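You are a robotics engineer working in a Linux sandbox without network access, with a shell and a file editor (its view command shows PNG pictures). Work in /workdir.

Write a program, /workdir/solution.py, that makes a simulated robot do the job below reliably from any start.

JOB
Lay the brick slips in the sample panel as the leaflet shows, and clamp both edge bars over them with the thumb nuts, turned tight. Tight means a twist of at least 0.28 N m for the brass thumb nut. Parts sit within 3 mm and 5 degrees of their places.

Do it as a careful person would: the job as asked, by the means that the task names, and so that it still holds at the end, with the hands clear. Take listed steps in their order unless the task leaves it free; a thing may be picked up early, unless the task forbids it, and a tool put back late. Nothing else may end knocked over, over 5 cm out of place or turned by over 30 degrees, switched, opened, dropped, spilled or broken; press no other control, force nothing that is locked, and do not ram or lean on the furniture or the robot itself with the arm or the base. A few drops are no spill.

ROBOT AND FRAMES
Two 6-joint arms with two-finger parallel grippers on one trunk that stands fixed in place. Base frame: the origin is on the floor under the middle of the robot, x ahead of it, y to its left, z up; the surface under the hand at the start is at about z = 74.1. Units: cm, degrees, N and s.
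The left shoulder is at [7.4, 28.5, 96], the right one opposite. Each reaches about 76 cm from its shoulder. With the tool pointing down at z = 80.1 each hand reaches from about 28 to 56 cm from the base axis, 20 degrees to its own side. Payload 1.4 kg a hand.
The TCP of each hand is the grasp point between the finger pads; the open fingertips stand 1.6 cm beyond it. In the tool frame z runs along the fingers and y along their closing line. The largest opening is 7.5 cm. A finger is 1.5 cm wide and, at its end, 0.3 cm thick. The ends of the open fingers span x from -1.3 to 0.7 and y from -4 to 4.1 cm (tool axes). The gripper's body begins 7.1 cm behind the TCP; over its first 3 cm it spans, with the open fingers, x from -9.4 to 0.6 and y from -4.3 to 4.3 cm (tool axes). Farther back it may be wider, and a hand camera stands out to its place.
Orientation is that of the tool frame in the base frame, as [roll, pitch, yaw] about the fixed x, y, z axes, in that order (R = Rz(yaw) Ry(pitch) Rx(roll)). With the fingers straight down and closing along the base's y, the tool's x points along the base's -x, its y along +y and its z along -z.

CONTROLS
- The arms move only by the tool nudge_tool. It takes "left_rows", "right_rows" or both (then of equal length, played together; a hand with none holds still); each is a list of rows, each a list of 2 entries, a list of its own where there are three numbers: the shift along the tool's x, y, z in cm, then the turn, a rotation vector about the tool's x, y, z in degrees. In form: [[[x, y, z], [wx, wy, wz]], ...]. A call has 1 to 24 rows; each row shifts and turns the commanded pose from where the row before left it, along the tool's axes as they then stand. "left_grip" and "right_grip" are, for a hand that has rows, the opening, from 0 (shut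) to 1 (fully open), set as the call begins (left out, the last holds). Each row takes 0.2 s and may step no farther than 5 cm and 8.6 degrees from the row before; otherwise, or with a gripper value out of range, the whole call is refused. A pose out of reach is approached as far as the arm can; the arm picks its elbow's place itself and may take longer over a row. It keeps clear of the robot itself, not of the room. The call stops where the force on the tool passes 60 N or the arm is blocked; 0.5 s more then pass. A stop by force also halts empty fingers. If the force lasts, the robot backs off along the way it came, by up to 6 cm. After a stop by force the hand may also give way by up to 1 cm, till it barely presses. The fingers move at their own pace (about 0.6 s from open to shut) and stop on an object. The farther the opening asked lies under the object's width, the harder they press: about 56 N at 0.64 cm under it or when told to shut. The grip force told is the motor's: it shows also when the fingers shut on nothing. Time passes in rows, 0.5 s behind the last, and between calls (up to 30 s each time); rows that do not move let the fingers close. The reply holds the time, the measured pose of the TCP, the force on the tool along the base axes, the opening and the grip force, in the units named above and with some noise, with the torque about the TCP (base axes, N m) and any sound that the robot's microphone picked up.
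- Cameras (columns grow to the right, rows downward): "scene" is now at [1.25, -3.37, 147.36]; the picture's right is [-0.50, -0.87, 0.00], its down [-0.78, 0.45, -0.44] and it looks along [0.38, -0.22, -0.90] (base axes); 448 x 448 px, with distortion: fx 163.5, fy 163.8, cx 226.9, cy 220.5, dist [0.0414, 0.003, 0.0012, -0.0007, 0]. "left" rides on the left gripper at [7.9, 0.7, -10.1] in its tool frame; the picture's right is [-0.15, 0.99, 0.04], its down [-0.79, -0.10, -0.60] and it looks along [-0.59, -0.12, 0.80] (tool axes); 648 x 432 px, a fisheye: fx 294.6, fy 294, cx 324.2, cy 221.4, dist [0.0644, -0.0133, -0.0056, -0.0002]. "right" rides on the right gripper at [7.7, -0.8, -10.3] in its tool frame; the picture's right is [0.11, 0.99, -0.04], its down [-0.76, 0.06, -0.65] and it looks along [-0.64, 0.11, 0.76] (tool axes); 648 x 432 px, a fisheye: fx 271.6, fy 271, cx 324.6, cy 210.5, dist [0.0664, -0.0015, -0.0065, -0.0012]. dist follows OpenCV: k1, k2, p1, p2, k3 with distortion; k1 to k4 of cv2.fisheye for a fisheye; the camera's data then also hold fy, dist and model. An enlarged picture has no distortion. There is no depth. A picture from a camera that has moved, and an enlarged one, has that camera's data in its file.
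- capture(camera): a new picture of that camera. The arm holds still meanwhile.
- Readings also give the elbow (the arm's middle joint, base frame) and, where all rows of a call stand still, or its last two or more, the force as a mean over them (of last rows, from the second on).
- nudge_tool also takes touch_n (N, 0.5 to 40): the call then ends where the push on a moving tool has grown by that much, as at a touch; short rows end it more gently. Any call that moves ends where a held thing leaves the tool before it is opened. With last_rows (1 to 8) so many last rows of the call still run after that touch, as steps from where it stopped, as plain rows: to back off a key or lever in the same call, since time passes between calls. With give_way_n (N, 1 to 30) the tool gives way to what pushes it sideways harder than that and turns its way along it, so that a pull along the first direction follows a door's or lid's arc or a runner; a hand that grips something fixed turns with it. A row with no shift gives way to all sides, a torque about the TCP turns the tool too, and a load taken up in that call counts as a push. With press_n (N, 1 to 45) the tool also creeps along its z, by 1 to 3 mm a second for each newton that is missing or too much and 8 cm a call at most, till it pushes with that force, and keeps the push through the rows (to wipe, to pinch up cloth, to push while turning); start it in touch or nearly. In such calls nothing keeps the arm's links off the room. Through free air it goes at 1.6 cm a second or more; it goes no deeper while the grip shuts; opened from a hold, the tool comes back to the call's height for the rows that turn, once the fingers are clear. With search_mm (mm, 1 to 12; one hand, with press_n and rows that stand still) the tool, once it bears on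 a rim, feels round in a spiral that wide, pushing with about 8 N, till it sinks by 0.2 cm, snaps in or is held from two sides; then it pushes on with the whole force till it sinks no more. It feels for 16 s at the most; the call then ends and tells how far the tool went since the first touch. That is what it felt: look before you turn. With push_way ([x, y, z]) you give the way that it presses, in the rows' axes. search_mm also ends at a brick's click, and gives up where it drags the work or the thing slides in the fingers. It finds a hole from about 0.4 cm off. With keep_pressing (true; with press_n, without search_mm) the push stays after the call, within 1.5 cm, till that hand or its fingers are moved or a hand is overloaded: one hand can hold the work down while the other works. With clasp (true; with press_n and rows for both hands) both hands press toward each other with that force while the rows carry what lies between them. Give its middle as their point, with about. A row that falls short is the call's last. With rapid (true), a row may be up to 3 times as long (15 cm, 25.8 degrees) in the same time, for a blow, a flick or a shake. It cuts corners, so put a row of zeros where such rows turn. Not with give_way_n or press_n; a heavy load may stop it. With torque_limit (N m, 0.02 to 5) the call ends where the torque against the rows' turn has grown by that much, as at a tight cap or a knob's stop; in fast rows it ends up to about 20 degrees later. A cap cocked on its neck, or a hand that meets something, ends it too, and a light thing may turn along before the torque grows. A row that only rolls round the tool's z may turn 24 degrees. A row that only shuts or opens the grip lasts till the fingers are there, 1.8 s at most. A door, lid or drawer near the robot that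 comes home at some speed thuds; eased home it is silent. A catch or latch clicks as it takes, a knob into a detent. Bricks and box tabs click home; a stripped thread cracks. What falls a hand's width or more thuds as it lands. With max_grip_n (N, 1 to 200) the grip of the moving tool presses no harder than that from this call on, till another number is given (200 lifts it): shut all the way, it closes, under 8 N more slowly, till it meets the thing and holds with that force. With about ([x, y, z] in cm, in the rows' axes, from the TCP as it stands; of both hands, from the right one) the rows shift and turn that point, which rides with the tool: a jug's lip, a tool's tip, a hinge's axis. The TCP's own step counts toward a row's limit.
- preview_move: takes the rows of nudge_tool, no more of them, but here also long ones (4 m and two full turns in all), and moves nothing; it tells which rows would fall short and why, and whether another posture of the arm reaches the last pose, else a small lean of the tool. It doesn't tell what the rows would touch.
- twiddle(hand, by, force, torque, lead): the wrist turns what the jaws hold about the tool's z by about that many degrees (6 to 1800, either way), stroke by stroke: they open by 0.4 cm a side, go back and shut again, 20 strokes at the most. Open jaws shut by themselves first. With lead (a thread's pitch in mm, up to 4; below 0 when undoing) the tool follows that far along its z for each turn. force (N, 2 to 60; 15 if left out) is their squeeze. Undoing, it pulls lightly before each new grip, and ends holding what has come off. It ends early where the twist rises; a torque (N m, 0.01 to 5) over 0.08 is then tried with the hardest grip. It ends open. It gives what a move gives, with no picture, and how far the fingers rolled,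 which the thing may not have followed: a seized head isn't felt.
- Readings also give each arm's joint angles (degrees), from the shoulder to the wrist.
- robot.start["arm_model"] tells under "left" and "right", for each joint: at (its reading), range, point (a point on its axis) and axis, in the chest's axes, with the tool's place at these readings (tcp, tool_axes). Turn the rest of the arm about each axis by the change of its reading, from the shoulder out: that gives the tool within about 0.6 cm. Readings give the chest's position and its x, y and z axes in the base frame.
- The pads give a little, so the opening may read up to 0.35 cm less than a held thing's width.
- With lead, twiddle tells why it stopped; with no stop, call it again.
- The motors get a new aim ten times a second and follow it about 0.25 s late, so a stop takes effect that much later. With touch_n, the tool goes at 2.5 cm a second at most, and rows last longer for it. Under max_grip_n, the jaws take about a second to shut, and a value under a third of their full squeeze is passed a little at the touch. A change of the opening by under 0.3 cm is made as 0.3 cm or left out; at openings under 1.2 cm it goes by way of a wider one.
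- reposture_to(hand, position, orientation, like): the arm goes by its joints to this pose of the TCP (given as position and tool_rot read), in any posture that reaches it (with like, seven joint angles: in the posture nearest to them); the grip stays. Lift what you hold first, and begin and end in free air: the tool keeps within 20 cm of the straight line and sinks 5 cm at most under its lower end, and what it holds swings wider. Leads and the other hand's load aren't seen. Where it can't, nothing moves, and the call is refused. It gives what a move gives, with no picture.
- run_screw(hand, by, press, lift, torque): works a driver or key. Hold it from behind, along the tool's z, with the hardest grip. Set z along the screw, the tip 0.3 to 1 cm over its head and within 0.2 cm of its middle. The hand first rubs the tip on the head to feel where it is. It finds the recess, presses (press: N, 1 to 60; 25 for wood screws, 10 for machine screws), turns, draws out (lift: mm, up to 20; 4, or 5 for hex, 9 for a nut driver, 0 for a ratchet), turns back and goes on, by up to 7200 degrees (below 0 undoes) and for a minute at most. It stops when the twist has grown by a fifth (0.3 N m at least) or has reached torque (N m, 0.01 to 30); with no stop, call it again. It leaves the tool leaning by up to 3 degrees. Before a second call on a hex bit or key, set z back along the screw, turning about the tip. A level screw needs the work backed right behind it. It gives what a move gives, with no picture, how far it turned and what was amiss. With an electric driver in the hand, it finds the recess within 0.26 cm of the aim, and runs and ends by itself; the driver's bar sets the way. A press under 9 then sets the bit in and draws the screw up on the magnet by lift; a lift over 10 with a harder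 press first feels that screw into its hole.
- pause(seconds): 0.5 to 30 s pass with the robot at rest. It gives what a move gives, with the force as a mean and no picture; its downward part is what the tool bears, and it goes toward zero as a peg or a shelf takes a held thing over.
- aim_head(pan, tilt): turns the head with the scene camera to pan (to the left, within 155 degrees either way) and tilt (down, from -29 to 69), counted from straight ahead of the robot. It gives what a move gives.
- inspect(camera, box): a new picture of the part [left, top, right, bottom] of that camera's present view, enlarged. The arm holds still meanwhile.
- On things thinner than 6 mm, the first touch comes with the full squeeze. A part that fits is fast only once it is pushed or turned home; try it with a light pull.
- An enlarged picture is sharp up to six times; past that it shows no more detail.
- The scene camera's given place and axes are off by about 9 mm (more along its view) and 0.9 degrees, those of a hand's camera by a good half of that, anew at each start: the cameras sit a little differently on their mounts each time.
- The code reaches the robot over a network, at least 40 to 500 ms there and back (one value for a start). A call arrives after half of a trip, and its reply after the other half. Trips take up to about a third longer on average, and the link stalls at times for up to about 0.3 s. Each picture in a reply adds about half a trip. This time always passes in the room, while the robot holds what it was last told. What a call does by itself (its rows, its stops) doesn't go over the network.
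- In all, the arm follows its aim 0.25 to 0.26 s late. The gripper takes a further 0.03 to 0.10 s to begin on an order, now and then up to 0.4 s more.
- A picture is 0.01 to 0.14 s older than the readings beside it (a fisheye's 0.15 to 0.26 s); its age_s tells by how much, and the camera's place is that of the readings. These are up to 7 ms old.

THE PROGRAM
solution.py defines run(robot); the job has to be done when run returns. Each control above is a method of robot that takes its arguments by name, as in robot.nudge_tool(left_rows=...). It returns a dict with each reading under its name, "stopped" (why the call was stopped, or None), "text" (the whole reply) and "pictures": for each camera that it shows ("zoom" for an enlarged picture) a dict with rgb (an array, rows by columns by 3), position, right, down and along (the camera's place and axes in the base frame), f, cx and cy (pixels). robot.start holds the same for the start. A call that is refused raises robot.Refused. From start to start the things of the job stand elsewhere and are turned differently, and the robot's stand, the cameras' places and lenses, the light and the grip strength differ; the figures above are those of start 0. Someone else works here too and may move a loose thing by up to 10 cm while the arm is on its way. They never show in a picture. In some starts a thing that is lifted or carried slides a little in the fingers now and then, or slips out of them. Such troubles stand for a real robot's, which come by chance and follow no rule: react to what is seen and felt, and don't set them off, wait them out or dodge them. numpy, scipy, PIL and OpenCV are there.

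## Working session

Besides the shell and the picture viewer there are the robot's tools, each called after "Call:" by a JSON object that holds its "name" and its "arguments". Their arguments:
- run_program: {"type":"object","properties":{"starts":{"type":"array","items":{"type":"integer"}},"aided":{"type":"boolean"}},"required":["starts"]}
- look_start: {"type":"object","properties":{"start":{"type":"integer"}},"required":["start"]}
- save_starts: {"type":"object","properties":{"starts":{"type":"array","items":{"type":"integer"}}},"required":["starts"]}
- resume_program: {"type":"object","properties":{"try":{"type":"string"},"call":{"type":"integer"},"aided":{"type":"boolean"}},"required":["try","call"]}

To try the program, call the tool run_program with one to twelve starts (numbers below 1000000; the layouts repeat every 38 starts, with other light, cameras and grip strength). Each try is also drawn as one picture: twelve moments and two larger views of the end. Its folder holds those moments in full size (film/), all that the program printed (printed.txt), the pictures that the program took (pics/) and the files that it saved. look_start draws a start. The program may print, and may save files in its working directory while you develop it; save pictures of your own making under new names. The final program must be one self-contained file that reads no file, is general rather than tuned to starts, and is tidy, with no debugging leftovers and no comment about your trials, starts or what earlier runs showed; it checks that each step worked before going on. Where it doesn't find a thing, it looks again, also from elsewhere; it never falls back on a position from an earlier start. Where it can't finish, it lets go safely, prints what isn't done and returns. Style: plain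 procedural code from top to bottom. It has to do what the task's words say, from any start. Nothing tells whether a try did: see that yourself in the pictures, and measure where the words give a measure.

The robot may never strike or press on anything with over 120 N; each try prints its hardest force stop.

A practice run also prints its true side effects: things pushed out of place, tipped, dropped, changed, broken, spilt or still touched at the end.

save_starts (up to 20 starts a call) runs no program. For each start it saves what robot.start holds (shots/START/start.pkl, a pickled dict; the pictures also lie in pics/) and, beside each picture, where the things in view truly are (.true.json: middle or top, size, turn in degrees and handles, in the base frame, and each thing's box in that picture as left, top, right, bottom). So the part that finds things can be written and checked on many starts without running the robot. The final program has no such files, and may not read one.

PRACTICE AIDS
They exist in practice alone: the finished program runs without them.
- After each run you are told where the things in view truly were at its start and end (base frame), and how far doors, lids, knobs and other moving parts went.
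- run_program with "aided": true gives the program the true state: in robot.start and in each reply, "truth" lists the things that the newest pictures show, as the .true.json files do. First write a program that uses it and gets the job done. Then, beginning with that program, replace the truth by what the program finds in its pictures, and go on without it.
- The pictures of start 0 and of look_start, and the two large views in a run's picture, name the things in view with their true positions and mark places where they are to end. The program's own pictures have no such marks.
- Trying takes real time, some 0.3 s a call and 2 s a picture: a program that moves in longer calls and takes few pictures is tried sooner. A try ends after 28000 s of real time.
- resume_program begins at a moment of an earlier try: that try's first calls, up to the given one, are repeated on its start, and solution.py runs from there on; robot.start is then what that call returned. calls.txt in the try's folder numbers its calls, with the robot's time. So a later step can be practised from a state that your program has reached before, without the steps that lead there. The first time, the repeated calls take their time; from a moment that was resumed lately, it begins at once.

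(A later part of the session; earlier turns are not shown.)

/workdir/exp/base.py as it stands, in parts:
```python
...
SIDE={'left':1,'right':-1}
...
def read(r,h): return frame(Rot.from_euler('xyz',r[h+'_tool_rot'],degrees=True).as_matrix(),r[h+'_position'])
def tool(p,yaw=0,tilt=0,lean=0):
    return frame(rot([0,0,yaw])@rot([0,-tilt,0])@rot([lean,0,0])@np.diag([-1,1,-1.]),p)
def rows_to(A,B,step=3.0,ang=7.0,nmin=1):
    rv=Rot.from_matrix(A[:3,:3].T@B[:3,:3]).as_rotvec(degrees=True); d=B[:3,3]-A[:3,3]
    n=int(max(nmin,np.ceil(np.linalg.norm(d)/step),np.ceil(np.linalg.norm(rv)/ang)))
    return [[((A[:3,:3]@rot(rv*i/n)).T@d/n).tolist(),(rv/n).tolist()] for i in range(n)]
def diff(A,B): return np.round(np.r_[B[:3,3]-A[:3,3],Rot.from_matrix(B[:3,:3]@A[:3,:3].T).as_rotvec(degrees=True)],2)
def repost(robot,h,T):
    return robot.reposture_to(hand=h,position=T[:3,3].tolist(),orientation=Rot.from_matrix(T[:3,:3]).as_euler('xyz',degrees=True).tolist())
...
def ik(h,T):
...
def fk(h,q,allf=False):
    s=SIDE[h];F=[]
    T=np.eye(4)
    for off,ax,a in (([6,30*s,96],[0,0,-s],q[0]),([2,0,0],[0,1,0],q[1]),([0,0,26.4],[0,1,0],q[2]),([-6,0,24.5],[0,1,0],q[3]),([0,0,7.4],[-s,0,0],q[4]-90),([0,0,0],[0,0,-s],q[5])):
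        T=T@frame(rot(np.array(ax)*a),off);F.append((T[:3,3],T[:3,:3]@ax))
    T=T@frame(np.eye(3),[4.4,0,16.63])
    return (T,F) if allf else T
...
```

View /tmp/a.png

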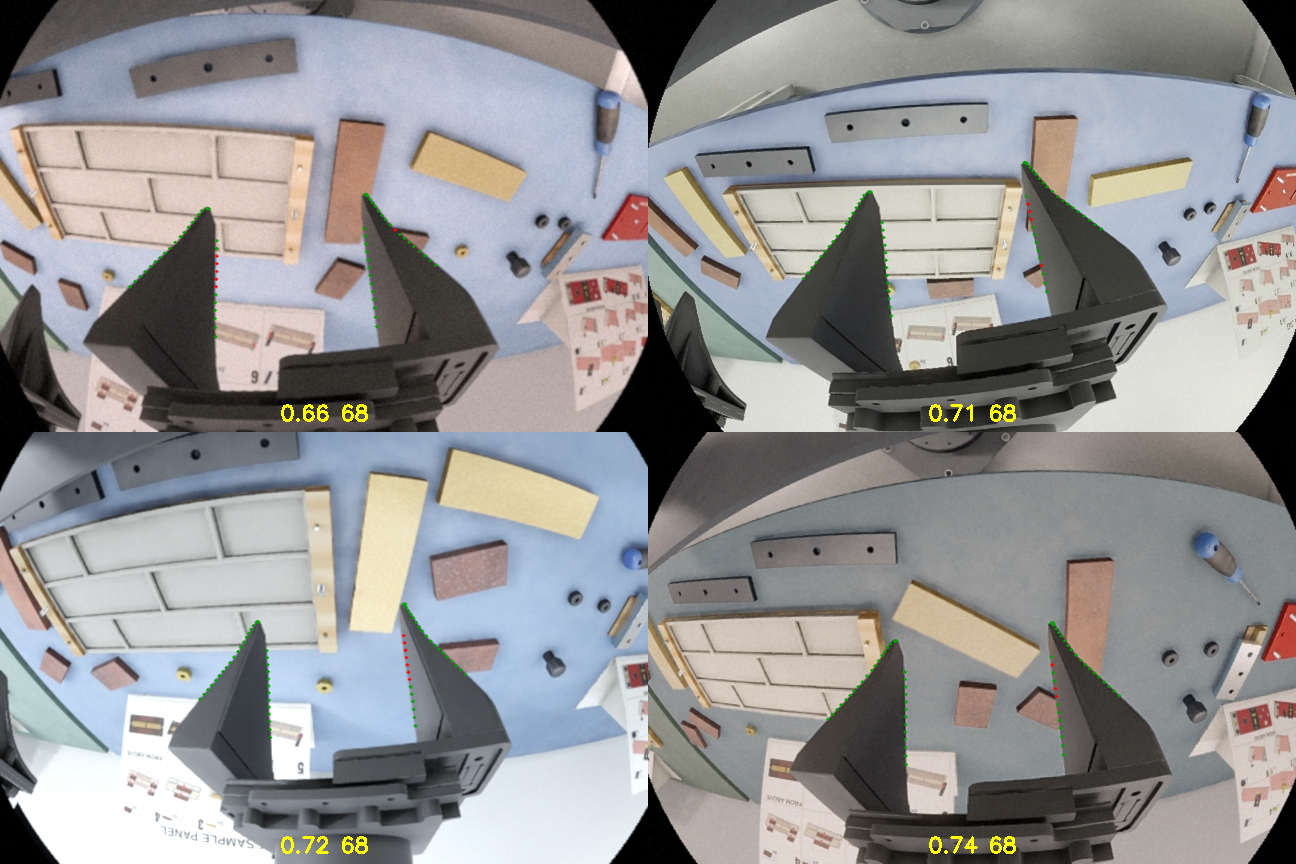

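```bash
cd /workdir && ls -R . | grep -v -E '^(0[0-9][0-9]_|.*\.json$)' | head -80 && cat exp/base.py && cat tools/v0.py tools/v1.py tools/truth.py tools/mont.py
```

```text
.:
exp
layouts.txt
pics
runs
shots
solution.py
src
start0
tools

./exp:
base.py
e1.py
e2.py
e3.py

./pics:

./runs:

./runs/002_start1:
pics

./runs/002_start1/pics:

./runs/004_start1:
calls.txt
film
film.png
log.pkl
pics
printed.txt
solution.py

./runs/004_start1/film:
00_0s.png
01_0s.png
02_6s.png
03_6s.png
04_6s.png
05_6s.png
06_6s.png
07_6s.png
08_6s.png
09_6s.png
10_8s.png
11_8s.png

./runs/004_start1/pics:

./runs/005_start0:
calls.txt
film
film.png
log.pkl
pics
printed.txt
solution.py

./runs/005_start0/film:
00_0s.png
01_0s.png
02_6s.png
03_6s.png
04_6s.png
05_6s.png
06_6s.png
07_6s.png
08_6s.png
09_6s.png
10_7s.png
11_7s.png

./runs/005_start0/pics:

./runs/005_start2:
calls.txt
film
film.png
import numpy as np, pickle, cv2
from scipy.spatial.transform import Rotation as Rot
SIDE={'left':1,'right':-1}
def rot(v): return Rot.from_rotvec(np.radians(v)).as_matrix()
def frame(R,p):
    T=np.eye(4);T[:3,:3]=R;T[:3,3]=p;return T
def inv(T): return frame(T[:3,:3].T,-T[:3,:3].T@T[:3,3])
def read(r,h): return frame(Rot.from_euler('xyz',r[h+'_tool_rot'],degrees=True).as_matrix(),r[h+'_position'])
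def tool(p,yaw=0,tilt=0,lean=0):
    return frame(rot([0,0,yaw])@rot([0,-tilt,0])@rot([lean,0,0])@np.diag([-1,1,-1.]),p)
def rows_to(A,B,step=3.0,ang=7.0,nmin=1):
    rv=Rot.from_matrix(A[:3,:3].T@B[:3,:3]).as_rotvec(degrees=True); d=B[:3,3]-A[:3,3]
    n=int(max(nmin,np.ceil(np.linalg.norm(d)/step),np.ceil(np.linalg.norm(rv)/ang)))
    return [[((A[:3,:3]@rot(rv*i/n)).T@d/n).tolist(),(rv/n).tolist()] for i in range(n)]
def diff(A,B): return np.round(np.r_[B[:3,3]-A[:3,3],Rot.from_matrix(B[:3,:3]@A[:3,:3].T).as_rotvec(degrees=True)],2)
def repost(robot,h,T):
    return robot.reposture_to(hand=h,position=T[:3,3].tolist(),orientation=Rot.from_matrix(T[:3,:3]).as_euler('xyz',degrees=True).tolist())
Z=[[0,0,0],[0,0,0]]
np.set_printoptions(suppress=True,precision=3,linewidth=160)
LIM=np.array([[-148,173],[-88,118],[2,175],[-88,88],[2,178],[-118,118.]])
def ik(h,T):
    s=SIDE[h];R=T[...,:3,:3];W=T[...,:3,3]-R@[4.4,0,16.63]-[6,30*s,96]
    az=np.arctan2(W[...,1],W[...,0]);c,n=np.cos(az),np.sin(az)
    zr=R[...,0,2]*c+R[...,1,2]*n; t=-R[...,0,:]*n[...,None]+R[...,1,:]*c[...,None]
    pitch=np.arctan2(zr,R[...,2,2])%(2*np.pi)
    q6=np.pi/2+s*np.arcsin(np.clip(t[...,2],-1,1)); q7=-s*np.arctan2(t[...,0],t[...,1])
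    a=np.hypot(W[...,0],W[...,1])-2-7.4*np.sin(pitch);b=W[...,2]-7.4*np.cos(pitch)
    d=np.hypot(a,b);L1,L2=26.4,np.hypot(24.5,6)
    e=np.arccos(np.clip((d*d-L1*L1-L2*L2)/(2*L1*L2),-1,1))
    q2=np.arctan2(a,b)-np.arctan2(L2*np.sin(e),L1+L2*np.cos(e));q4=e+np.arctan2(6,24.5)
    return np.degrees(np.stack([-s*az,q2,q4,pitch-q2-q4,q6,q7],-1)),L1+L2-d
def fk(h,q,allf=False):
    s=SIDE[h];F=[]
    T=np.eye(4)
    for off,ax,a in (([6,30*s,96],[0,0,-s],q[0]),([2,0,0],[0,1,0],q[1]),([0,0,26.4],[0,1,0],q[2]),([-6,0,24.5],[0,1,0],q[3]),([0,0,7.4],[-s,0,0],q[4]-90),([0,0,0],[0,0,-s],q[5])):
        T=T@frame(rot(np.array(ax)*a),off);F.append((T[:3,3],T[:3,:3]@ax))
    T=T@frame(np.eye(3),[4.4,0,16.63])
    return (T,F) if allf else T
def joints(r,h): return np.delete(r[h+'_joint angles'],2)
def ok(h,T):
    q,m=ik(h,T);return (m>0.8)&((q>LIM[:,0]+2)&(q<LIM[:,1]-2)).all(-1)
exec(open('/workdir/exp/base.py').read())
def campose(pic): return frame(np.array([pic['right'],pic['down'],pic['along']]).T,pic['position'])
def apply(T,P): return P@T[:3,:3].T+T[:3,3]
def project(pic,C):
    x,y,z=C[...,0],C[...,1],C[...,2]
    m=pic.get('model')
    if m=='fisheye':
        r=np.hypot(x,y)+1e-9;t=np.minimum(np.arctan2(r,z),1.45);k=pic['dist'];t2=t*t
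        g=t*(1+t2*(k[0]+t2*(k[1]+t2*(k[2]+t2*k[3]))))/r;u,v=x*g,y*g
    else:
        z=np.maximum(z,1e-3);u,v=x/z,y/z
    return np.stack([pic['cx']+pic['f']*u,pic['cy']+pic.get('fy',pic['f'])*v],-1)
def ortho(pic,cam,O,xr,yr,z,res):
    X,Y=np.meshgrid(np.arange(xr[0],xr[1],res),np.arange(yr[1],yr[0],-res))
    P=np.stack([X,Y,X*0+z],-1)
    uv=project(pic,apply(inv(cam)@O,P)).astype(np.float32)
    return cv2.remap(pic['rgb'],uv[...,0],uv[...,1],cv2.INTER_CUBIC)
def thing(t): return frame(rot([0,0,t['yaw']]),t['centre'][:2]+[t['foot_top_z'][0]])
exec(open('/workdir/tools/v0.py').read())
import time
def features(pic):
    if 'feat' not in pic:
        L=np.log(cv2.GaussianBlur(pic['rgb'].astype(np.float32),(0,0),0.7)+30)
        pic['feat']=np.dstack([L@np.float32([.3,.55,.15]),L[...,0]-L[...,2],1.5*(L[...,0]-L[...,1])])
    return pic['feat']
ANY,DARK,COLD,LIGHT=(0,0,0),(-1,0,0),(0,-1,-.5),(1,0,0)
def seg(a,b,out,hint,tag=0,gap=0.8,trim=0.35):
    a,b=np.array(a,float),np.array(b,float);L=np.linalg.norm(b-a);t=(b-a)/L
    n=max(1,int(round(L/gap)));s=np.linspace(trim,L-trim,n) if n>1 else np.array([L/2])
    return np.c_[a+s[:,None]*t,np.tile(np.r_[t,out,hint,tag],(n,1))]
def box_edges(lo,hi,eye,hint,tag,gap=0.8):
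    E=[]
    for ax in (0,1):
        for sg,c in ((-1,lo),(1,hi)):
            out=np.eye(3)[ax]*sg
            a,b=np.array(lo,float),np.array(hi,float);a[ax]=b[ax]=c[ax];a[2]=b[2]=hi[2]
            slope=(eye[ax]-c[ax])*sg/(eye[2]-hi[2])
            if slope<0: E.append(seg(a,b,out+[0,0,1],hint,tag+ax,gap))
            elif slope>0.15:
                E.append(seg(a,b,out-[0,0,1],DARK,tag+2+ax,gap))
    return E
def hidden(eye,P,lo,hi):
    d=P-eye+1e-9;t0,t1=(np.array(lo)-eye)/d,(np.array(hi)-eye)/d
    near,far=np.minimum(t0,t1).max(1),np.maximum(t0,t1).min(1)
    return (near<far)&(near<1)&(far>0)
G=dict(zr=1.6,cl=0.14,zt=2.6,ri=20.3,ro=22.62,ry=10.4,ty=10.4,pitch=6.7,j=1.0,zo=1.86)
def pockets(g):
    j=g['j'];p=g['pitch'];hl=(19.4-j)/2
    return [(s*(9.7+j/2),0,9.7) for s in (-1,1)]+[(0,s*p,9.7) for s in (-1,1)]+[(a*(9.7+j+hl/2),s*p,hl/2) for s in (-1,1) for a in (-1,1)]
def panel_edges(eye,g=G,keep=None):
    E=[];c=g['cl'];z=g['zr']
    for (x,y,l),(x0,y0,l0) in zip(pockets(g),pockets(G0)):
        for sg in (-1,1):
            sl=(y0+sg*2.9-eye[1])*sg/(eye[2]-1.6)
            if sl>-0.8: E.append(seg([x0-l0,y+sg*(2.85+c),z],[x0+l0,y+sg*(2.85+c),z],[0,-sg,0],DARK,0 if sl>0.25 else 1,1.2))
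            sl=(x0+sg*l0-eye[0])*sg/(eye[2]-1.6)
            if sl>-0.8: E.append(seg([x+sg*(l+c),y0-2.85,z],[x+sg*(l+c),y0+2.85,z],[-sg,0,0],DARK,(2 if sl>0.25 else 3)+(2 if abs(x0+sg*l0)>19 else 0),.7))
    R=[]
    for sg in (-1,1):
        for xx,x0,o,tag in ((g['ri'],20.3,-sg,6),(g['ro'],22.6,sg,8)):
            sl=(eye[0]-sg*x0)*o/(eye[2]-2.6)
            if sl<0 or sl>.2: R.append(seg([sg*xx,-10.4,g['zt']],[sg*xx,10.4,g['zt']],[o,0,0],COLD if sl<0 else DARK,tag+(sl>0)))
        for o in (-1,1):
            sl=(eye[1]-o*10.4)*o/(eye[2]-2.6)
            if sl<0 or sl>.2: R.append(seg([sg*20.3,o*g['ry'],g['zt']],[sg*22.6,o*g['ry'],g['zt']],[0,o,0],COLD if sl<0 else DARK,10+(sl>0),.6))
        sl=(eye[1]-sg*10.4)*sg/(eye[2]-1.7)
        if sl<0 or sl>.2: E.append(seg([-20,sg*g['ty'],g['zo']],[20,sg*g['ty'],g['zo']],[0,sg,0],ANY if sl<0 else DARK,12+(sl>0),1.2))
    E=np.vstack(E);R=np.vstack(R)
    if keep is None:
        keep=~(hidden(eye,E[:,:3],[20.15,-10.5,0],[22.7,10.5,2.7])|hidden(eye,E[:,:3],[-22.7,-10.5,0],[-20.15,10.5,2.7]))
    return np.vstack([E[keep],R]),keep
G0=dict(G)
def twist(d,pivot):
    R=Rot.from_rotvec(d[3:]).as_matrix();return frame(R,d[:3]+pivot-R@pivot)
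def scan(pic,X,E,reach,K=6):
    C=apply(X,E[:,:3]);uv=project(pic,C)
    Jp=np.stack([(project(pic,C+1e-3*e)-uv)/1e-3 for e in np.eye(3)],-1)
    t=np.einsum('nij,nj->ni',Jp,E[:,3:6]@X[:3,:3].T);t/=np.linalg.norm(t,axis=1,keepdims=True)+1e-9
    n=t[:,::-1]*[1,-1];n*=np.sign(np.einsum('ni,nij,nj->n',n,Jp,E[:,6:9]@X[:3,:3].T))[:,None]
    s=np.arange(-reach-2,reach+3)
    g=0
    for o in (-2,0,2):
        m=(uv[:,None]+o*t[:,None]+s[:,None]*n[:,None]).astype(np.float32)
        f=cv2.remap(features(pic),m[...,0],m[...,1],cv2.INTER_LINEAR,borderMode=cv2.BORDER_REPLICATE);g=g+(f[:,2:]-f[:,:-2])/6
        if o==0: free=cv2.remap(pic['free'],m[...,0],m[...,1],cv2.INTER_NEAREST)[:,2:-2]>0
    h=E[:,None,9:12]
    mag=np.linalg.norm(g,axis=2)
    mag=np.where(h[...,0]!=0,np.maximum((g*h).sum(2),0),mag*np.where((g*h).sum(2)>=0,1,.2))
    a,b,c=mag[:,:-2],mag[:,1:-1],mag[:,2:]
    w=np.where((b>a)&(b>=c)&free,b*b/(b*b+0.012**2)*(0.6+0.4*b/(b+.05)),0)
    pos=s[2:-2]+0.5*(a-c)/np.minimum(a-2*b+c,-1e-9)
    i=np.argsort(-w,1)[:,:K]
    W=np.take_along_axis(w,i,1);D=np.where(W>0,np.take_along_axis(pos,i,1),1e3)
    return C,uv,n,np.einsum('ni,nij->nj',n,Jp),D,W,free
def fit(pic,X0,model,B,pivot,seed=0):
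    rng=np.random.default_rng(seed);m=B.shape[1];u=np.zeros(m)
    for temp in (1.0,0.3,0.08,0,0):
        X=twist(B@u,pivot)@X0
        E=model(np.linalg.inv(X)[:3,3])
        C,uv,n,Jn,D,W,free=scan(pic,X,E,int(4+56*temp))
        J=np.c_[Jn,np.cross(C-pivot,Jn)]@B
        use=free.any(1);J,D,W=J[use],D[use],W[use]
        if temp:
            U=np.zeros((1,m));step=temp*1.2;spread=np.linalg.norm(J,axis=1)
            s=np.arange(-64,65,dtype=np.float32);N=len(J)
            while step*np.median(spread)>max(0.7,temp*3):
                U=np.r_[U,U[rng.integers(len(U),size=1200)]+step*rng.normal(size=(1200,m))]
                sig=np.maximum(0.3*step*spread,1.2)[:,None,None]
                tab=(W[:,None]*np.maximum(0,1-np.abs(s[:,None]-D[:,None])/(2*sig))).max(2).astype(np.float32)
                idx=np.clip(U.astype(np.float32)@J.T.astype(np.float32)+64.5,0,128).astype(np.int32)+129*np.arange(N,dtype=np.int32)
                sc=tab.ravel()[idx].sum(1)-0.002*N*((U+u)**2).sum(1)
                U=U[np.argsort(-sc)[:30]];step*=0.55
            du=U[0]
        else: du=np.zeros(m)
        for sig in ((4,3) if temp==1 else (3,2,1.5) if temp else (1.5,1,1)):
            r=D-(J@du)[:,None];w=W*np.exp(-r*r/(2*(sig+.5)**2));k=w.argmax(1);ar=np.arange(len(k))
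            r=r[ar,k];w=W[ar,k]*np.exp(-r*r/(2*sig**2))
            H=J.T@(J*w[:,None])+np.eye(m)
            du=du+np.linalg.solve(H,J.T@(w*r)-(u+du))
        u=u+du
    seen=free[use][:,free.shape[1]//2]
    return twist(B@u,pivot)@X0,dict(score=w.sum()/max(seen.sum(),1),n=seen.sum(),u=u,uv=uv[use],nrm=n[use],d=D[ar,k],w=w,use=use,eye=np.linalg.inv(X)[:3,3],tag=E[use,12],H=H)
def handmask(pics):
    A=np.array([cv2.GaussianBlur(p['rgb'],(0,0),1).max(2) for p in pics])
    hi=np.percentile(A,85,axis=0);m=(hi>0.72*np.median(hi[:150,200:450])).astype(np.uint8)
    m=cv2.morphologyEx(m,cv2.MORPH_OPEN,np.ones((9,9),np.uint8))
    n,l=cv2.connectedComponents(m);m=(l==l[80,324]).astype(np.uint8)
    return cv2.erode(m,np.ones((7,7),np.uint8),borderValue=0)
def draw(pic,info):
    im=pic['rgb'][...,::-1].copy()
    for p,w in zip(info['uv'],info['w']):
        cv2.circle(im,(int(p[0]*16),int(p[1]*16)),16,(0,160,0) if w>.3 else (0,0,255),-1,cv2.LINE_AA,4)
    cv2.putText(im,'%.2f %d'%(info['score'],info['n']),(280,420),0,.7,(0,255,255),2)
    return im
def ray(pic,uv):
    a=(np.asarray(uv,float)-[pic['cx'],pic['cy']])/[pic['f'],pic.get('fy',pic['f'])]
    if pic.get('model')!='fisheye':
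        d=np.concatenate([a,np.ones_like(a[...,:1])],-1);return d/np.linalg.norm(d,axis=-1,keepdims=True)
    r=np.linalg.norm(a,axis=-1,keepdims=True)+1e-9;t=r;k=pic['dist']
    for _ in range(8): t=r/(1+t*t*(k[0]+t*t*(k[1]+t*t*(k[2]+t*t*k[3]))))
    return np.concatenate([a/r*np.sin(t),np.cos(t)],-1)
import json,glob
def truth(s):
    T={}
    for c in ('scene','left','right'):
        for t in json.load(open(f'/workdir/shots/{s}/pics/000_{c}.true.json'))['things']:
            T[(t['name'],tuple(t.get('centre',t.get('top'))))]=t
    return list(T.values())
import sys,cv2,numpy as np
def mont(files,out,cols=3,scale=1.0,label=True):
    ims=[cv2.imread(f) if isinstance(f,str) else f for f in files]
    ims=[cv2.resize(i,None,fx=scale,fy=scale,interpolation=cv2.INTER_CUBIC if scale>1 else cv2.INTER_AREA) for i in ims]
    H=max(i.shape[0] for i in ims);W=max(i.shape[1] for i in ims)
    rows=(len(ims)+cols-1)//cols
    M=np.zeros((rows*H,cols*W,3),np.uint8)
    for k,i in enumerate(ims):
        M[k//cols*H:k//cols*H+i.shape[0],k%cols*W:k%cols*W+i.shape[1]]=i
        if label and isinstance(files[k],str): cv2.putText(M,files[k].split('/')[-1][:-4],(k%cols*W+3,k//cols*H+12),0,0.45,(0,0,255),1)
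    cv2.imwrite(out,M)
if __name__=='__main__':
    mont(sys.argv[4:],sys.argv[1],int(sys.argv[2]),float(sys.argv[3]))
```

```bash
cd /workdir && cat /tmp/ke.py; cat /tmp/f2.py; cat exp/e3.py; ls exp runs; head -60 layouts.txt
```

```text
exec(open('/workdir/tools/v1.py').read())
F=pickle.load(open('/tmp/fits.pkl','rb'))
def cols(h,T,use):
    q=ik(h,T)[0];_,Fr=fk(h,q,True);p=T[:3,3];R=T[:3,:3];C=[]
    def jr(o,a): return np.r_[np.radians(np.cross(a,p-o)),a]
    J=[jr(*f) for f in Fr]
    if 'j' in use: C+=J
    if 'b' in use: C+=[np.r_[e,0,0,0] for e in np.eye(3)]
    if 'B' in use: C+=[jr(Fr[0][0],e) for e in np.eye(3)[:2]]
    if 'm' in use: C+=[np.r_[e,0,0,0] for e in R.T]
    if 'M' in use: C+=[np.r_[0,0,0,e] for e in R.T[:2]]
    if 'g' in use:
        g=p-R@[4.4,0,12]
        C+=[J[i]*(np.cross(g-Fr[i][0],[0,0,-1])@Fr[i][1])/30 for i in (1,2,3)]
    if 's' in use: C+=[J[i]*(q[i]-[0,30,90,50,90,0][i])/60 for i in (0,1,2,3,5)]
    if 'l' in use: C+=[np.r_[(Fr[i+1][0]-Fr[i][0])/26,0,0,0] for i in (1,2)]
    return np.array(C).T
for use in ('jbmMg','jbBmMg','jbmMgs','jbBmMgsl'):
 print(use)
 for st in (1,21,3):
  for h in SIDE:
    A=[];y=[]
    for f in F:
      if f['st']==st and f['h']==h and f['info']['score']>.5:
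        cam=f['O']@np.linalg.inv(f['X']);T=cam@inv(campose(f['pic']))@f['read']
        y.append(diff(f['read'],T));A.append(cols(h,f['read'],use))
    A=np.vstack(A);y=np.concatenate(y);x=np.linalg.solve(A.T@A+.003*np.eye(A.shape[1]),A.T@y)
    print('  ',(y-A@x).reshape(-1,6).std(0).round(2),x.round(1) if use in('jbmMg','jbBmMgsl') else '')
exec(open('/workdir/tools/v1.py').read())
import sys;sys.path.insert(0,'/workdir/tools');from mont import mont
S=pickle.load(open('/tmp/fing.pkl','rb'))
def edge(pic,M,P,d):
    t=np.linspace(-1,1,201);uv=project(pic,apply(inv(M),np.array(P)+t[:,None]*d)).astype(np.float32)
    f=cv2.remap(features(pic)[...,0].copy(),uv[None,:,0],uv[None,:,1],cv2.INTER_CUBIC)[0]
    g=cv2.GaussianBlur(np.gradient(f)[None],(0,0),4)[0];return t[g.argmax()]*np.linalg.norm(d)
for p,M in S: M[:3,3]+=[.27,0,0];p['free']=np.ones((432,648),np.uint8);p['M0']=M.copy()
for it in range(3):
  O=[];I=[]
  for z,y in ((.9,4.1),(0,4.3),(-1,4.5),(-2,4.9),(-3,5.2),(-4,5.5),(-4.6,5.6)):
    v=np.array([[y+edge(p,M,[.7,s*y,z],np.array([0,s*.5,0])) for s in(-1,1)] for p,M in S]);O.append([.7,v.mean(),z])
    if it==2: print('outer',z,v.mean(0),v.std(0))
  for z,x in ((1.2,-1.1),(0,-2.1),(-1,-2.7),(-2,-3.4),(-3,-4.)):
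    v=np.array([[x-edge(p,M,[x,s*3.75,z],np.array([-1.5,0,0])) for s in(-1,1)] for p,M in S]);I.append([v.mean(),3.75,z])
    if it==2:print('inner',z,v.mean(0),v.std(0))
  v=np.array([[1.6+edge(p,M,[.27,s*3.9,1.6],np.array([0,0,.8])) for s in(-1,1)] for p,M in S]);print('tip',v.mean(0),v.std(0));zt=v.mean()
  E=[]
  for s in(-1,1):
    m=np.array([1,s,1])
    E+=[seg(a*m,b*m,[0,s,0],LIGHT,0,.3,.15) for a,b in zip(O[:-1],O[1:-1])]+[seg(a*m,b*m,[0,-s,0],LIGHT,0,.4,.2) for a,b in zip(I,I[1:])]+[seg([.27,s*3.86,zt],[.27,s*3.94,zt],[0,0,1],LIGHT,0,.02,0)]
  E=np.vstack(E)
  for p,M in S:
    X,info=fit(p,inv(M),lambda e:E,np.diag([.5,.5,.5,.001,.001,.006]),np.zeros(3));M[:]=inv(X)
    if it==2:print(info['score'],diff(p['M0'],M))
ims=[];D=[]
for st in range(40):
  r=pickle.load(open(f'/workdir/shots/{st}/start.pkl','rb'))
  for h in SIDE:
    p=r['pictures'][h];p['free']=np.ones((432,648),np.uint8);M=inv(read(r,h))@campose(p)
    X,info=fit(p,inv(M),lambda e:E,np.diag([.6,.6,.9,.001,.001,.006]),np.zeros(3));D.append(np.r_[info['score'],diff(M,inv(X)),inv(X)[:3,3],M[:3,2],p['f']]);ims.append(draw(p,info))
D=np.array(D);print(np.sort(D[:,0])[:10],'\n',D.mean(0),'\n',D.std(0),'\n',D.min(0),'\n',D.max(0));mont([ims[i] for i in np.argsort(D[:,0])[:4]],'/tmp/a.png',2)
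def run(robot):
    import sys
    sys.stdout=open('out.txt','w')
    log=[robot.start]
    try: go_(robot,log)
    finally: pickle.dump(log,open('log.pkl','wb'));sys.stdout.flush()
def go_(robot,log):
    tr=robot.start['truth']
    pan=[t for t in tr if t['name']=='sample panel'][0]
    c=np.array(pan['centre']);z0=pan['foot_top_z'][0]
    rng=np.random.default_rng(int(c[0]*10))
    r=repost(robot,'left',tool([0,54,98],104))
    h='right';s=-1
    cmd=tool([30,s*20,94],-30*s)
    r=repost(robot,h,cmd)
    def path(Ts,extra=0,**k):
        nonlocal cmd
        rows=[]
        for T in Ts: rows+=rows_to(cmd,T);cmd=T
        rows+=[Z]*extra
        for i in range(0,len(rows),24):
            r=robot.nudge_tool(**{h+'_rows':rows[i:i+24]},**k)
        r['cmd']=T; r['hand']=h
        return r
    def shot(r,boxes):
        r=dict(r);r['pictures']=robot.capture(camera=h)['pictures']; r['zooms']=[robot.inspect(camera=h,box=b)['pictures']['zoom'] for b in boxes];log.append(r)
    y=c[1]-21.3
    r=path([tool([c[0]+1,y+1,z0+7],20)],2);shot(r,[[180,60,330,210],[300,60,450,210],[240,0,390,150]])
    r=path([tool([c[0]-1,y+1,z0+7],90)],2);shot(r,[[180,60,330,210],[300,60,450,210]])
    r=path([tool([c[0]-12,y+1,z0+5.5],0,30)],2);shot(r,[[180,60,330,210],[300,60,450,210],[150,0,300,150]])
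    T0=tool([c[0],c[1]-8,z0+9],90)
    for g in (1,.75,.5,.3,0):
        r=path([T0],4,right_grip=g);shot(r,[[240,140,400,300]]);print(r['right_opening'])
    r=path([T0],4,right_grip=1)
    for mode in ('plain','d6','d10','d16','w10'):
        E=[];Q=[]
        for i in range(8):
            T=frame(np.eye(3),rng.uniform(-.6,.6,3))@T0
            q=ik(h,T)[0]
            n=0 if mode=='plain' else int(mode[1:])
            amp=np.array([.6,.7,.7,.8,.8,.8])*(1.6 if mode[0]=='w' else 1)
            t0=r['t']
            r=path([fk(h,q+amp*(-1)**j*(1-j/n)) for j in range(n)]+[T],1)
            E.append(diff(T,read(r,h)));Q.append(ik(h,read(r,h))[0]-q)
        print(mode,r['t']-t0,np.mean(E,0),np.std(E,0),np.mean(Q,0),np.std(Q,0))
exp:
base.py
e1.py
e2.py
e3.py

runs:
002_start1
004_start1
005_start0
005_start2
005_start3
005_start4
005_start5
005_start6
006_start1
007_start1
007_start21
007_start3
008_start21
-- 0
   sample p [43.6, 20.1, 4.2] [74.1, 78.3] [([38.7, -32.9], -103.0)]
   yellow b [18.7, 5.5, 1.4] [74.1, 75.5] [([39.0, 1.1], -132.0), ([29.7, -61.9], -6.0)]
   red bric [18.7, 5.5, 1.4] [74.1, 75.5] [([41.2, 16.2], 177.0), ([25.8, -73.3], 147.0)]
   brown ha [8.9, 5.5, 1.4] [74.1, 75.5] [([52.3, -0.8], 161.0), ([55.7, 10.6], 46.0), ([54.4, -76.7], -28.0), ([50.4, -65.8], -140.0)]
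   edge bar [3.7, 19.3, 1.0] [74.1, 75.1] [([24.2, -14.0], -14.0), ([23.4, -35.7], -15.0)]
   brass th [2.5, 2.5, 1.4] [74.1, 75.5] [([53.1, -49.5], 83.0), ([56.9, -16.5], 111.0)]
   other [('fence nut', [48.9, 30.4]), ('cross screwdriver', [36.0, 39.8])]
-- 1
   sample p [48.7, 22.4, 4.7] [74.5, 79.2] [([42.6, -17.7], -84.0)]
   leaflet [44.5, 20.4, 28.1] [74.5, 102.6] [([72.9, -14.7], -84.0)]
   yellow b [20.9, 6.1, 1.6] [74.5, 76.1] [([34.6, 29.2], 86.0), ([38.9, -58.4], 16.0)]
   red bric [20.9, 6.1, 1.6] [74.5, 76.1] [([33.5, 13.3], -1.0), ([39.3, -47.7], -1.0)]
   brown ha [9.9, 6.1, 1.6] [74.5, 76.1] [([45.6, 26.8], -179.0), ([62.5, 18.1], -18.0), ([71.1, -43.7], 169.0), ([59.6, -58.6], 84.0)]
   edge bar [4.1, 21.5, 1.1] [74.5, 75.6] [([24.1, -5.2], 6.0), ([28.3, -31.0], 8.0)]
   brass th [2.8, 2.8, 1.6] [74.5, 76.1] [([59.0, -15.8], 70.0), ([60.0, -20.7], 54.0)]
   other [('fence nut', [39.2, 45.9])]
-- 2
   sample p [43.1, 19.9, 4.2] [73.2, 77.4] [([45.0, -18.7], -89.0)]
   yellow b [18.5, 5.4, 1.4] [73.2, 74.6] [([40.2, 14.2], 173.0), ([36.8, -59.9], 164.0)]
   red bric [18.5, 5.4, 1.4] [73.2, 74.6] [([36.8, -47.9], -29.0), ([45.6, 27.0], -24.0)]
   brown ha [8.8, 5.4, 1.4] [73.2, 74.6] [([72.3, 5.1], -22.0), ([64.4, 19.4], -70.0), ([71.0, -46.7], 23.0), ([59.1, -58.7], -75.0)]
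   edge bar [3.6, 19.1, 1.0] [73.2, 74.1] [([28.7, -2.4], -6.0), ([29.2, -26.2], 1.0)]
   brass th [2.5, 2.5, 1.4] [73.2, 74.6] [([56.1, 7.8], -63.0), ([54.1, -48.7], 7.0)]
   other [('fence nut', [52.4, 43.5]), ('cross screwdriver', [44.0, 60.8]), ('handle knob', [58.4, 43.0])]
-- 3
   sample p [46.5, 21.4, 4.5] [73.6, 78.1] [([38.4, -14.8], -95.0)]
   leaflet [40.3, 18.5, 25.5] [73.6, 99.1] [([68.6, -17.3], -95.0)]
   yellow b [20.0, 5.9, 1.5] [73.6, 75.1] [([33.3, 24.9], -7.0), ([28.5, -45.0], 8.0)]
   red bric [20.0, 5.9, 1.5] [73.6, 75.1] [([34.3, 15.9], -12.0), ([29.4, -61.2], 142.0)]
   brown ha [9.5, 5.9, 1.5] [73.6, 75.1] [([57.2, 7.5], -113.0), ([34.4, 36.2], -109.0), ([59.3, -42.6], 7.0), ([52.2, -57.6], -150.0)]
   edge bar [3.9, 20.6, 1.0] [73.6, 74.6] [([24.8, -1.5], -5.0), ([21.9, -25.5], -5.0)]
   brass th [2.7, 2.7, 1.5] [73.6, 75.1] [([52.1, 17.8], -47.0), ([36.4, -50.8], 133.0)]
   other [('fence nut', [46.3, 46.8])]
-- 4
   sample p [47.8, 22.0, 4.7] [73.0, 77.7] [([35.6, -31.4], -94.0)]
   yellow b [20.5, 6.0, 1.6] [73.0, 74.6] [([32.1, -61.7], -180.0), ([36.1, -1.8], 174.0)]
   red bric [20.5, 6.0, 1.6] [73.0, 74.6] [([34.1, 8.9], -13.0), ([24.2, -72.4], -14.0)]
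   brown ha [9.7, 6.0, 1.6] [73.0, 74.6] [([32.0, 20.7], 0.0), ([56.2, -0.3], -159.0), ([56.2, -58.5], -3.0), ([44.9, -74.1], -41.0)]
   edge bar [4.0, 21.2, 1.1] [73.0, 74.1] [([20.6, -16.6], -7.0), ([18.9, -44.3], -9.0)]
   brass th [2.8, 2.8, 1.6] [73.0, 74.6] [([56.6, -12.2], 17.0), ([46.2, -63.6], 5.0)]
   other [('fence nut', [45.8, 29.6])]
-- 5
   sample p [46.5, 21.4, 4.5] [73.8, 78.3] [([37.0, -19.5], -95.0)]
   leaflet [39.7, 18.2, 25.1] [73.8, 98.9] [([71.0, -28.6], -89.0)]
   yellow b [20.0, 5.9, 1.5] [73.8, 75.4] [([28.4, -48.4], 174.0), ([32.8, 11.8], 160.0)]
   red bric [20.0, 5.9, 1.5] [73.8, 75.4] [([31.0, 32.5], 106.0), ([25.0, -65.1], -80.0)]
   brown ha [9.5, 5.9, 1.5] [73.8, 75.4] [([46.4, 20.5], 117.0), ([72.1, 1.6], -67.0), ([52.5, -43.1], 94.0), ([55.6, -55.4], 157.0)]
   edge bar [3.9, 20.6, 1.0] [73.8, 74.8] [([22.2, -4.2], 2.0), ([20.0, -28.5], -2.0)]
   brass th [2.7, 2.7, 1.5] [73.8, 75.4] [([54.6, -1.2], -48.0), ([50.0, -29.0], -170.0)]
   other []
-- 6
   sample p [42.3, 19.4, 4.1] [74.8, 78.9] [([37.1, -26.7], -95.0)]
   yellow b [18.1, 5.3, 1.4] [74.8, 76.2] [([45.7, 20.8], -20.0), ([26.5, -54.9], 10.0)]
   red bric [18.1, 5.3, 1.4] [74.8, 76.2] [([28.8, -66.2], 171.0), ([21.7, -39.3], -96.0)]
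   brown ha [8.6, 5.3, 1.4] [74.8, 76.2] [([75.1, -8.8], -128.0), ([43.4, 9.0], -80.0), ([64.9, -66.7], -138.0), ([45.8, -68.7], 3.0)]
   edge bar [3.6, 18.7, 0.9] [74.8, 75.7] [([22.2, -17.3], -4.0), ([29.2, 10.4], -7.0)]
   brass th [2.4, 2.4, 1.4] [74.8, 76.2] [([57.7, -16.1], 34.0), ([59.4, -20.9], 169.0)]
   other []
-- 7
```

View /workdir/start0/pics/000_scene.png

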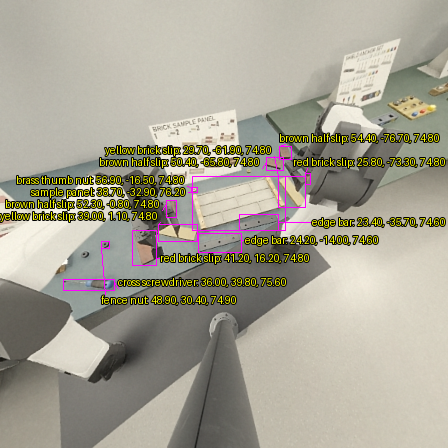

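View /workdir/runs/008_start21/film.png

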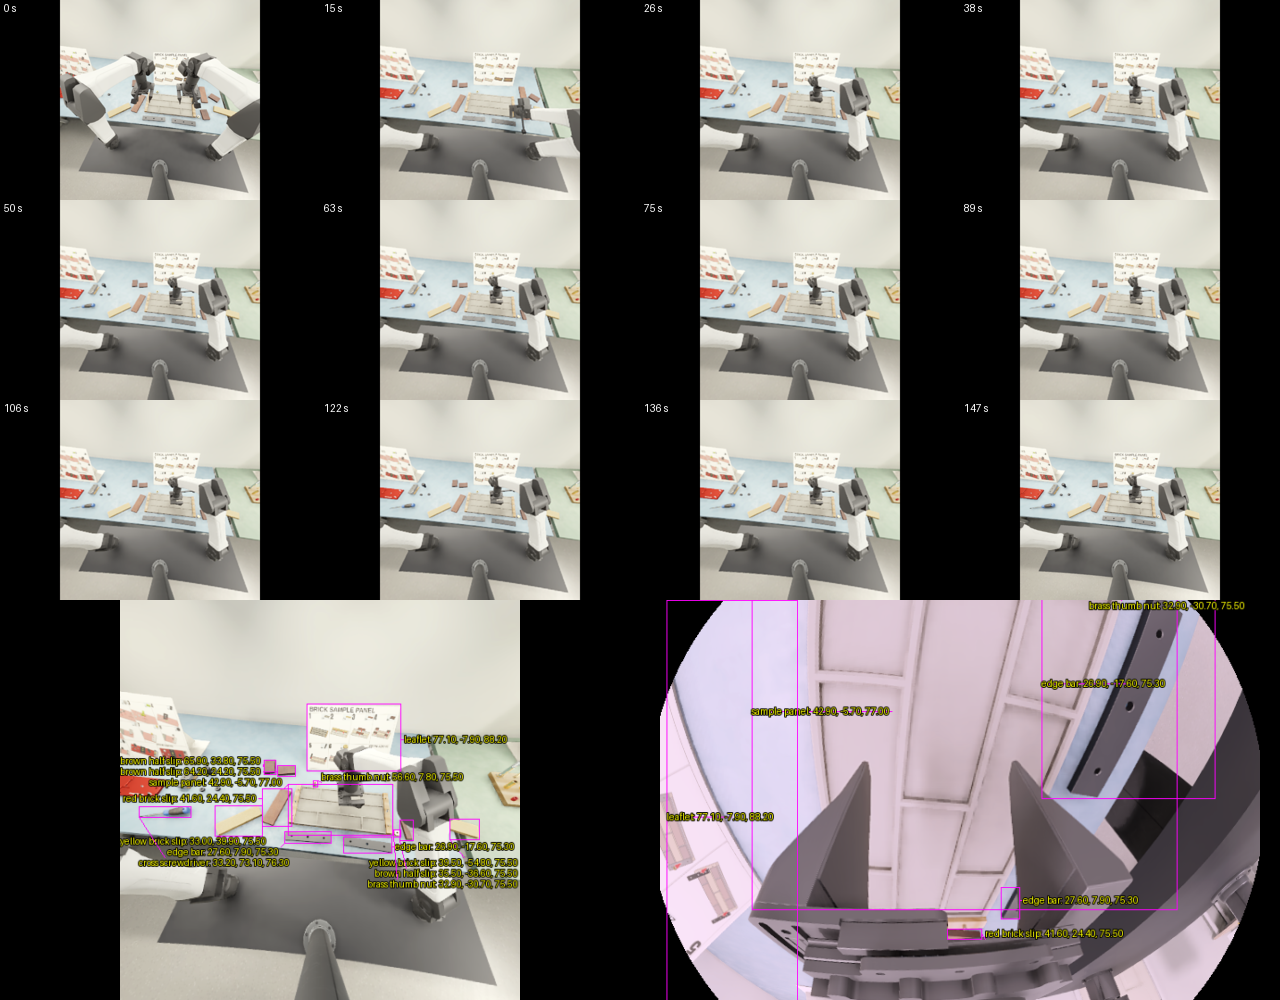

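```bash
cd /workdir && cat > exp/e4.py <<'EOF'
def run(robot):
    import sys
    sys.stdout=open('out.txt','w')
    log=[robot.start]
    try: go_(robot,log)
    finally: pickle.dump(log,open('log.pkl','wb'));sys.stdout.flush()
def go_(robot,log):
    tr=robot.start['truth']
    pan=[t for t in tr if t['name']=='sample panel'][0]
    c=np.array(pan['centre']);z0=pan['foot_top_z'][0]
    r=repost(robot,'left',tool([0,54,98],104))
    for h in ('right','left'):
        s=SIDE[h]
        cmd=tool([30,s*20,94],-30*s)
        r=repost(robot,h,cmd)
        print('rep',diff(cmd,read(r,h)))
        def path(Ts,extra=0,**k):
            nonlocal cmd
            rows=[]
            for T in Ts: rows+=rows_to(cmd,T);cmd=T
            rows+=[Z]*extra
            for i in range(0,len(rows),24):
                r=robot.nudge_tool(**{h+'_rows':rows[i:i+24]},**k)
            r['cmd']=T; r['hand']=h
            return r
        r=path([cmd]);print('zero',diff(cmd,read(r,h)))
        print(robot.preview_move(**{h+'_rows':[Z]}))
        T0=tool([c[0],c[1]-8,z0+7],70) if s<0 else tool([c[0]-3,c[1]+15,z0+7],-70)
        r=path([T0],2);q0=ik(h,T0)[0]
        print(h,q0,diff(cmd,read(r,h)))
        for a in np.r_[np.arange(0,2,.4),np.arange(2,-2,-.2),np.arange(-2,2.1,.2),2,2]:
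            r=path([fk(h,q0+a)],1);r=dict(r);r['a']=a;r['q0']=q0
            r['pictures']=robot.capture(camera=h)['pictures'];log.append(r)
        print(r['text'])
        r=path([tool([30,s*20,94],-30*s)])
        if s<0:
            for yaw in (90,0):
                r=dict(path([tool([35,s*20,90],yaw,40)]));r['pictures']=robot.inspect(camera='scene',box=[150,100,330,280])['pictures'];log.append(r)
            r=repost(robot,h,tool([0,-54,98],-104))
EOF
cat exp/base.py exp/e4.py > solution.py
```

```text
(no output)
```

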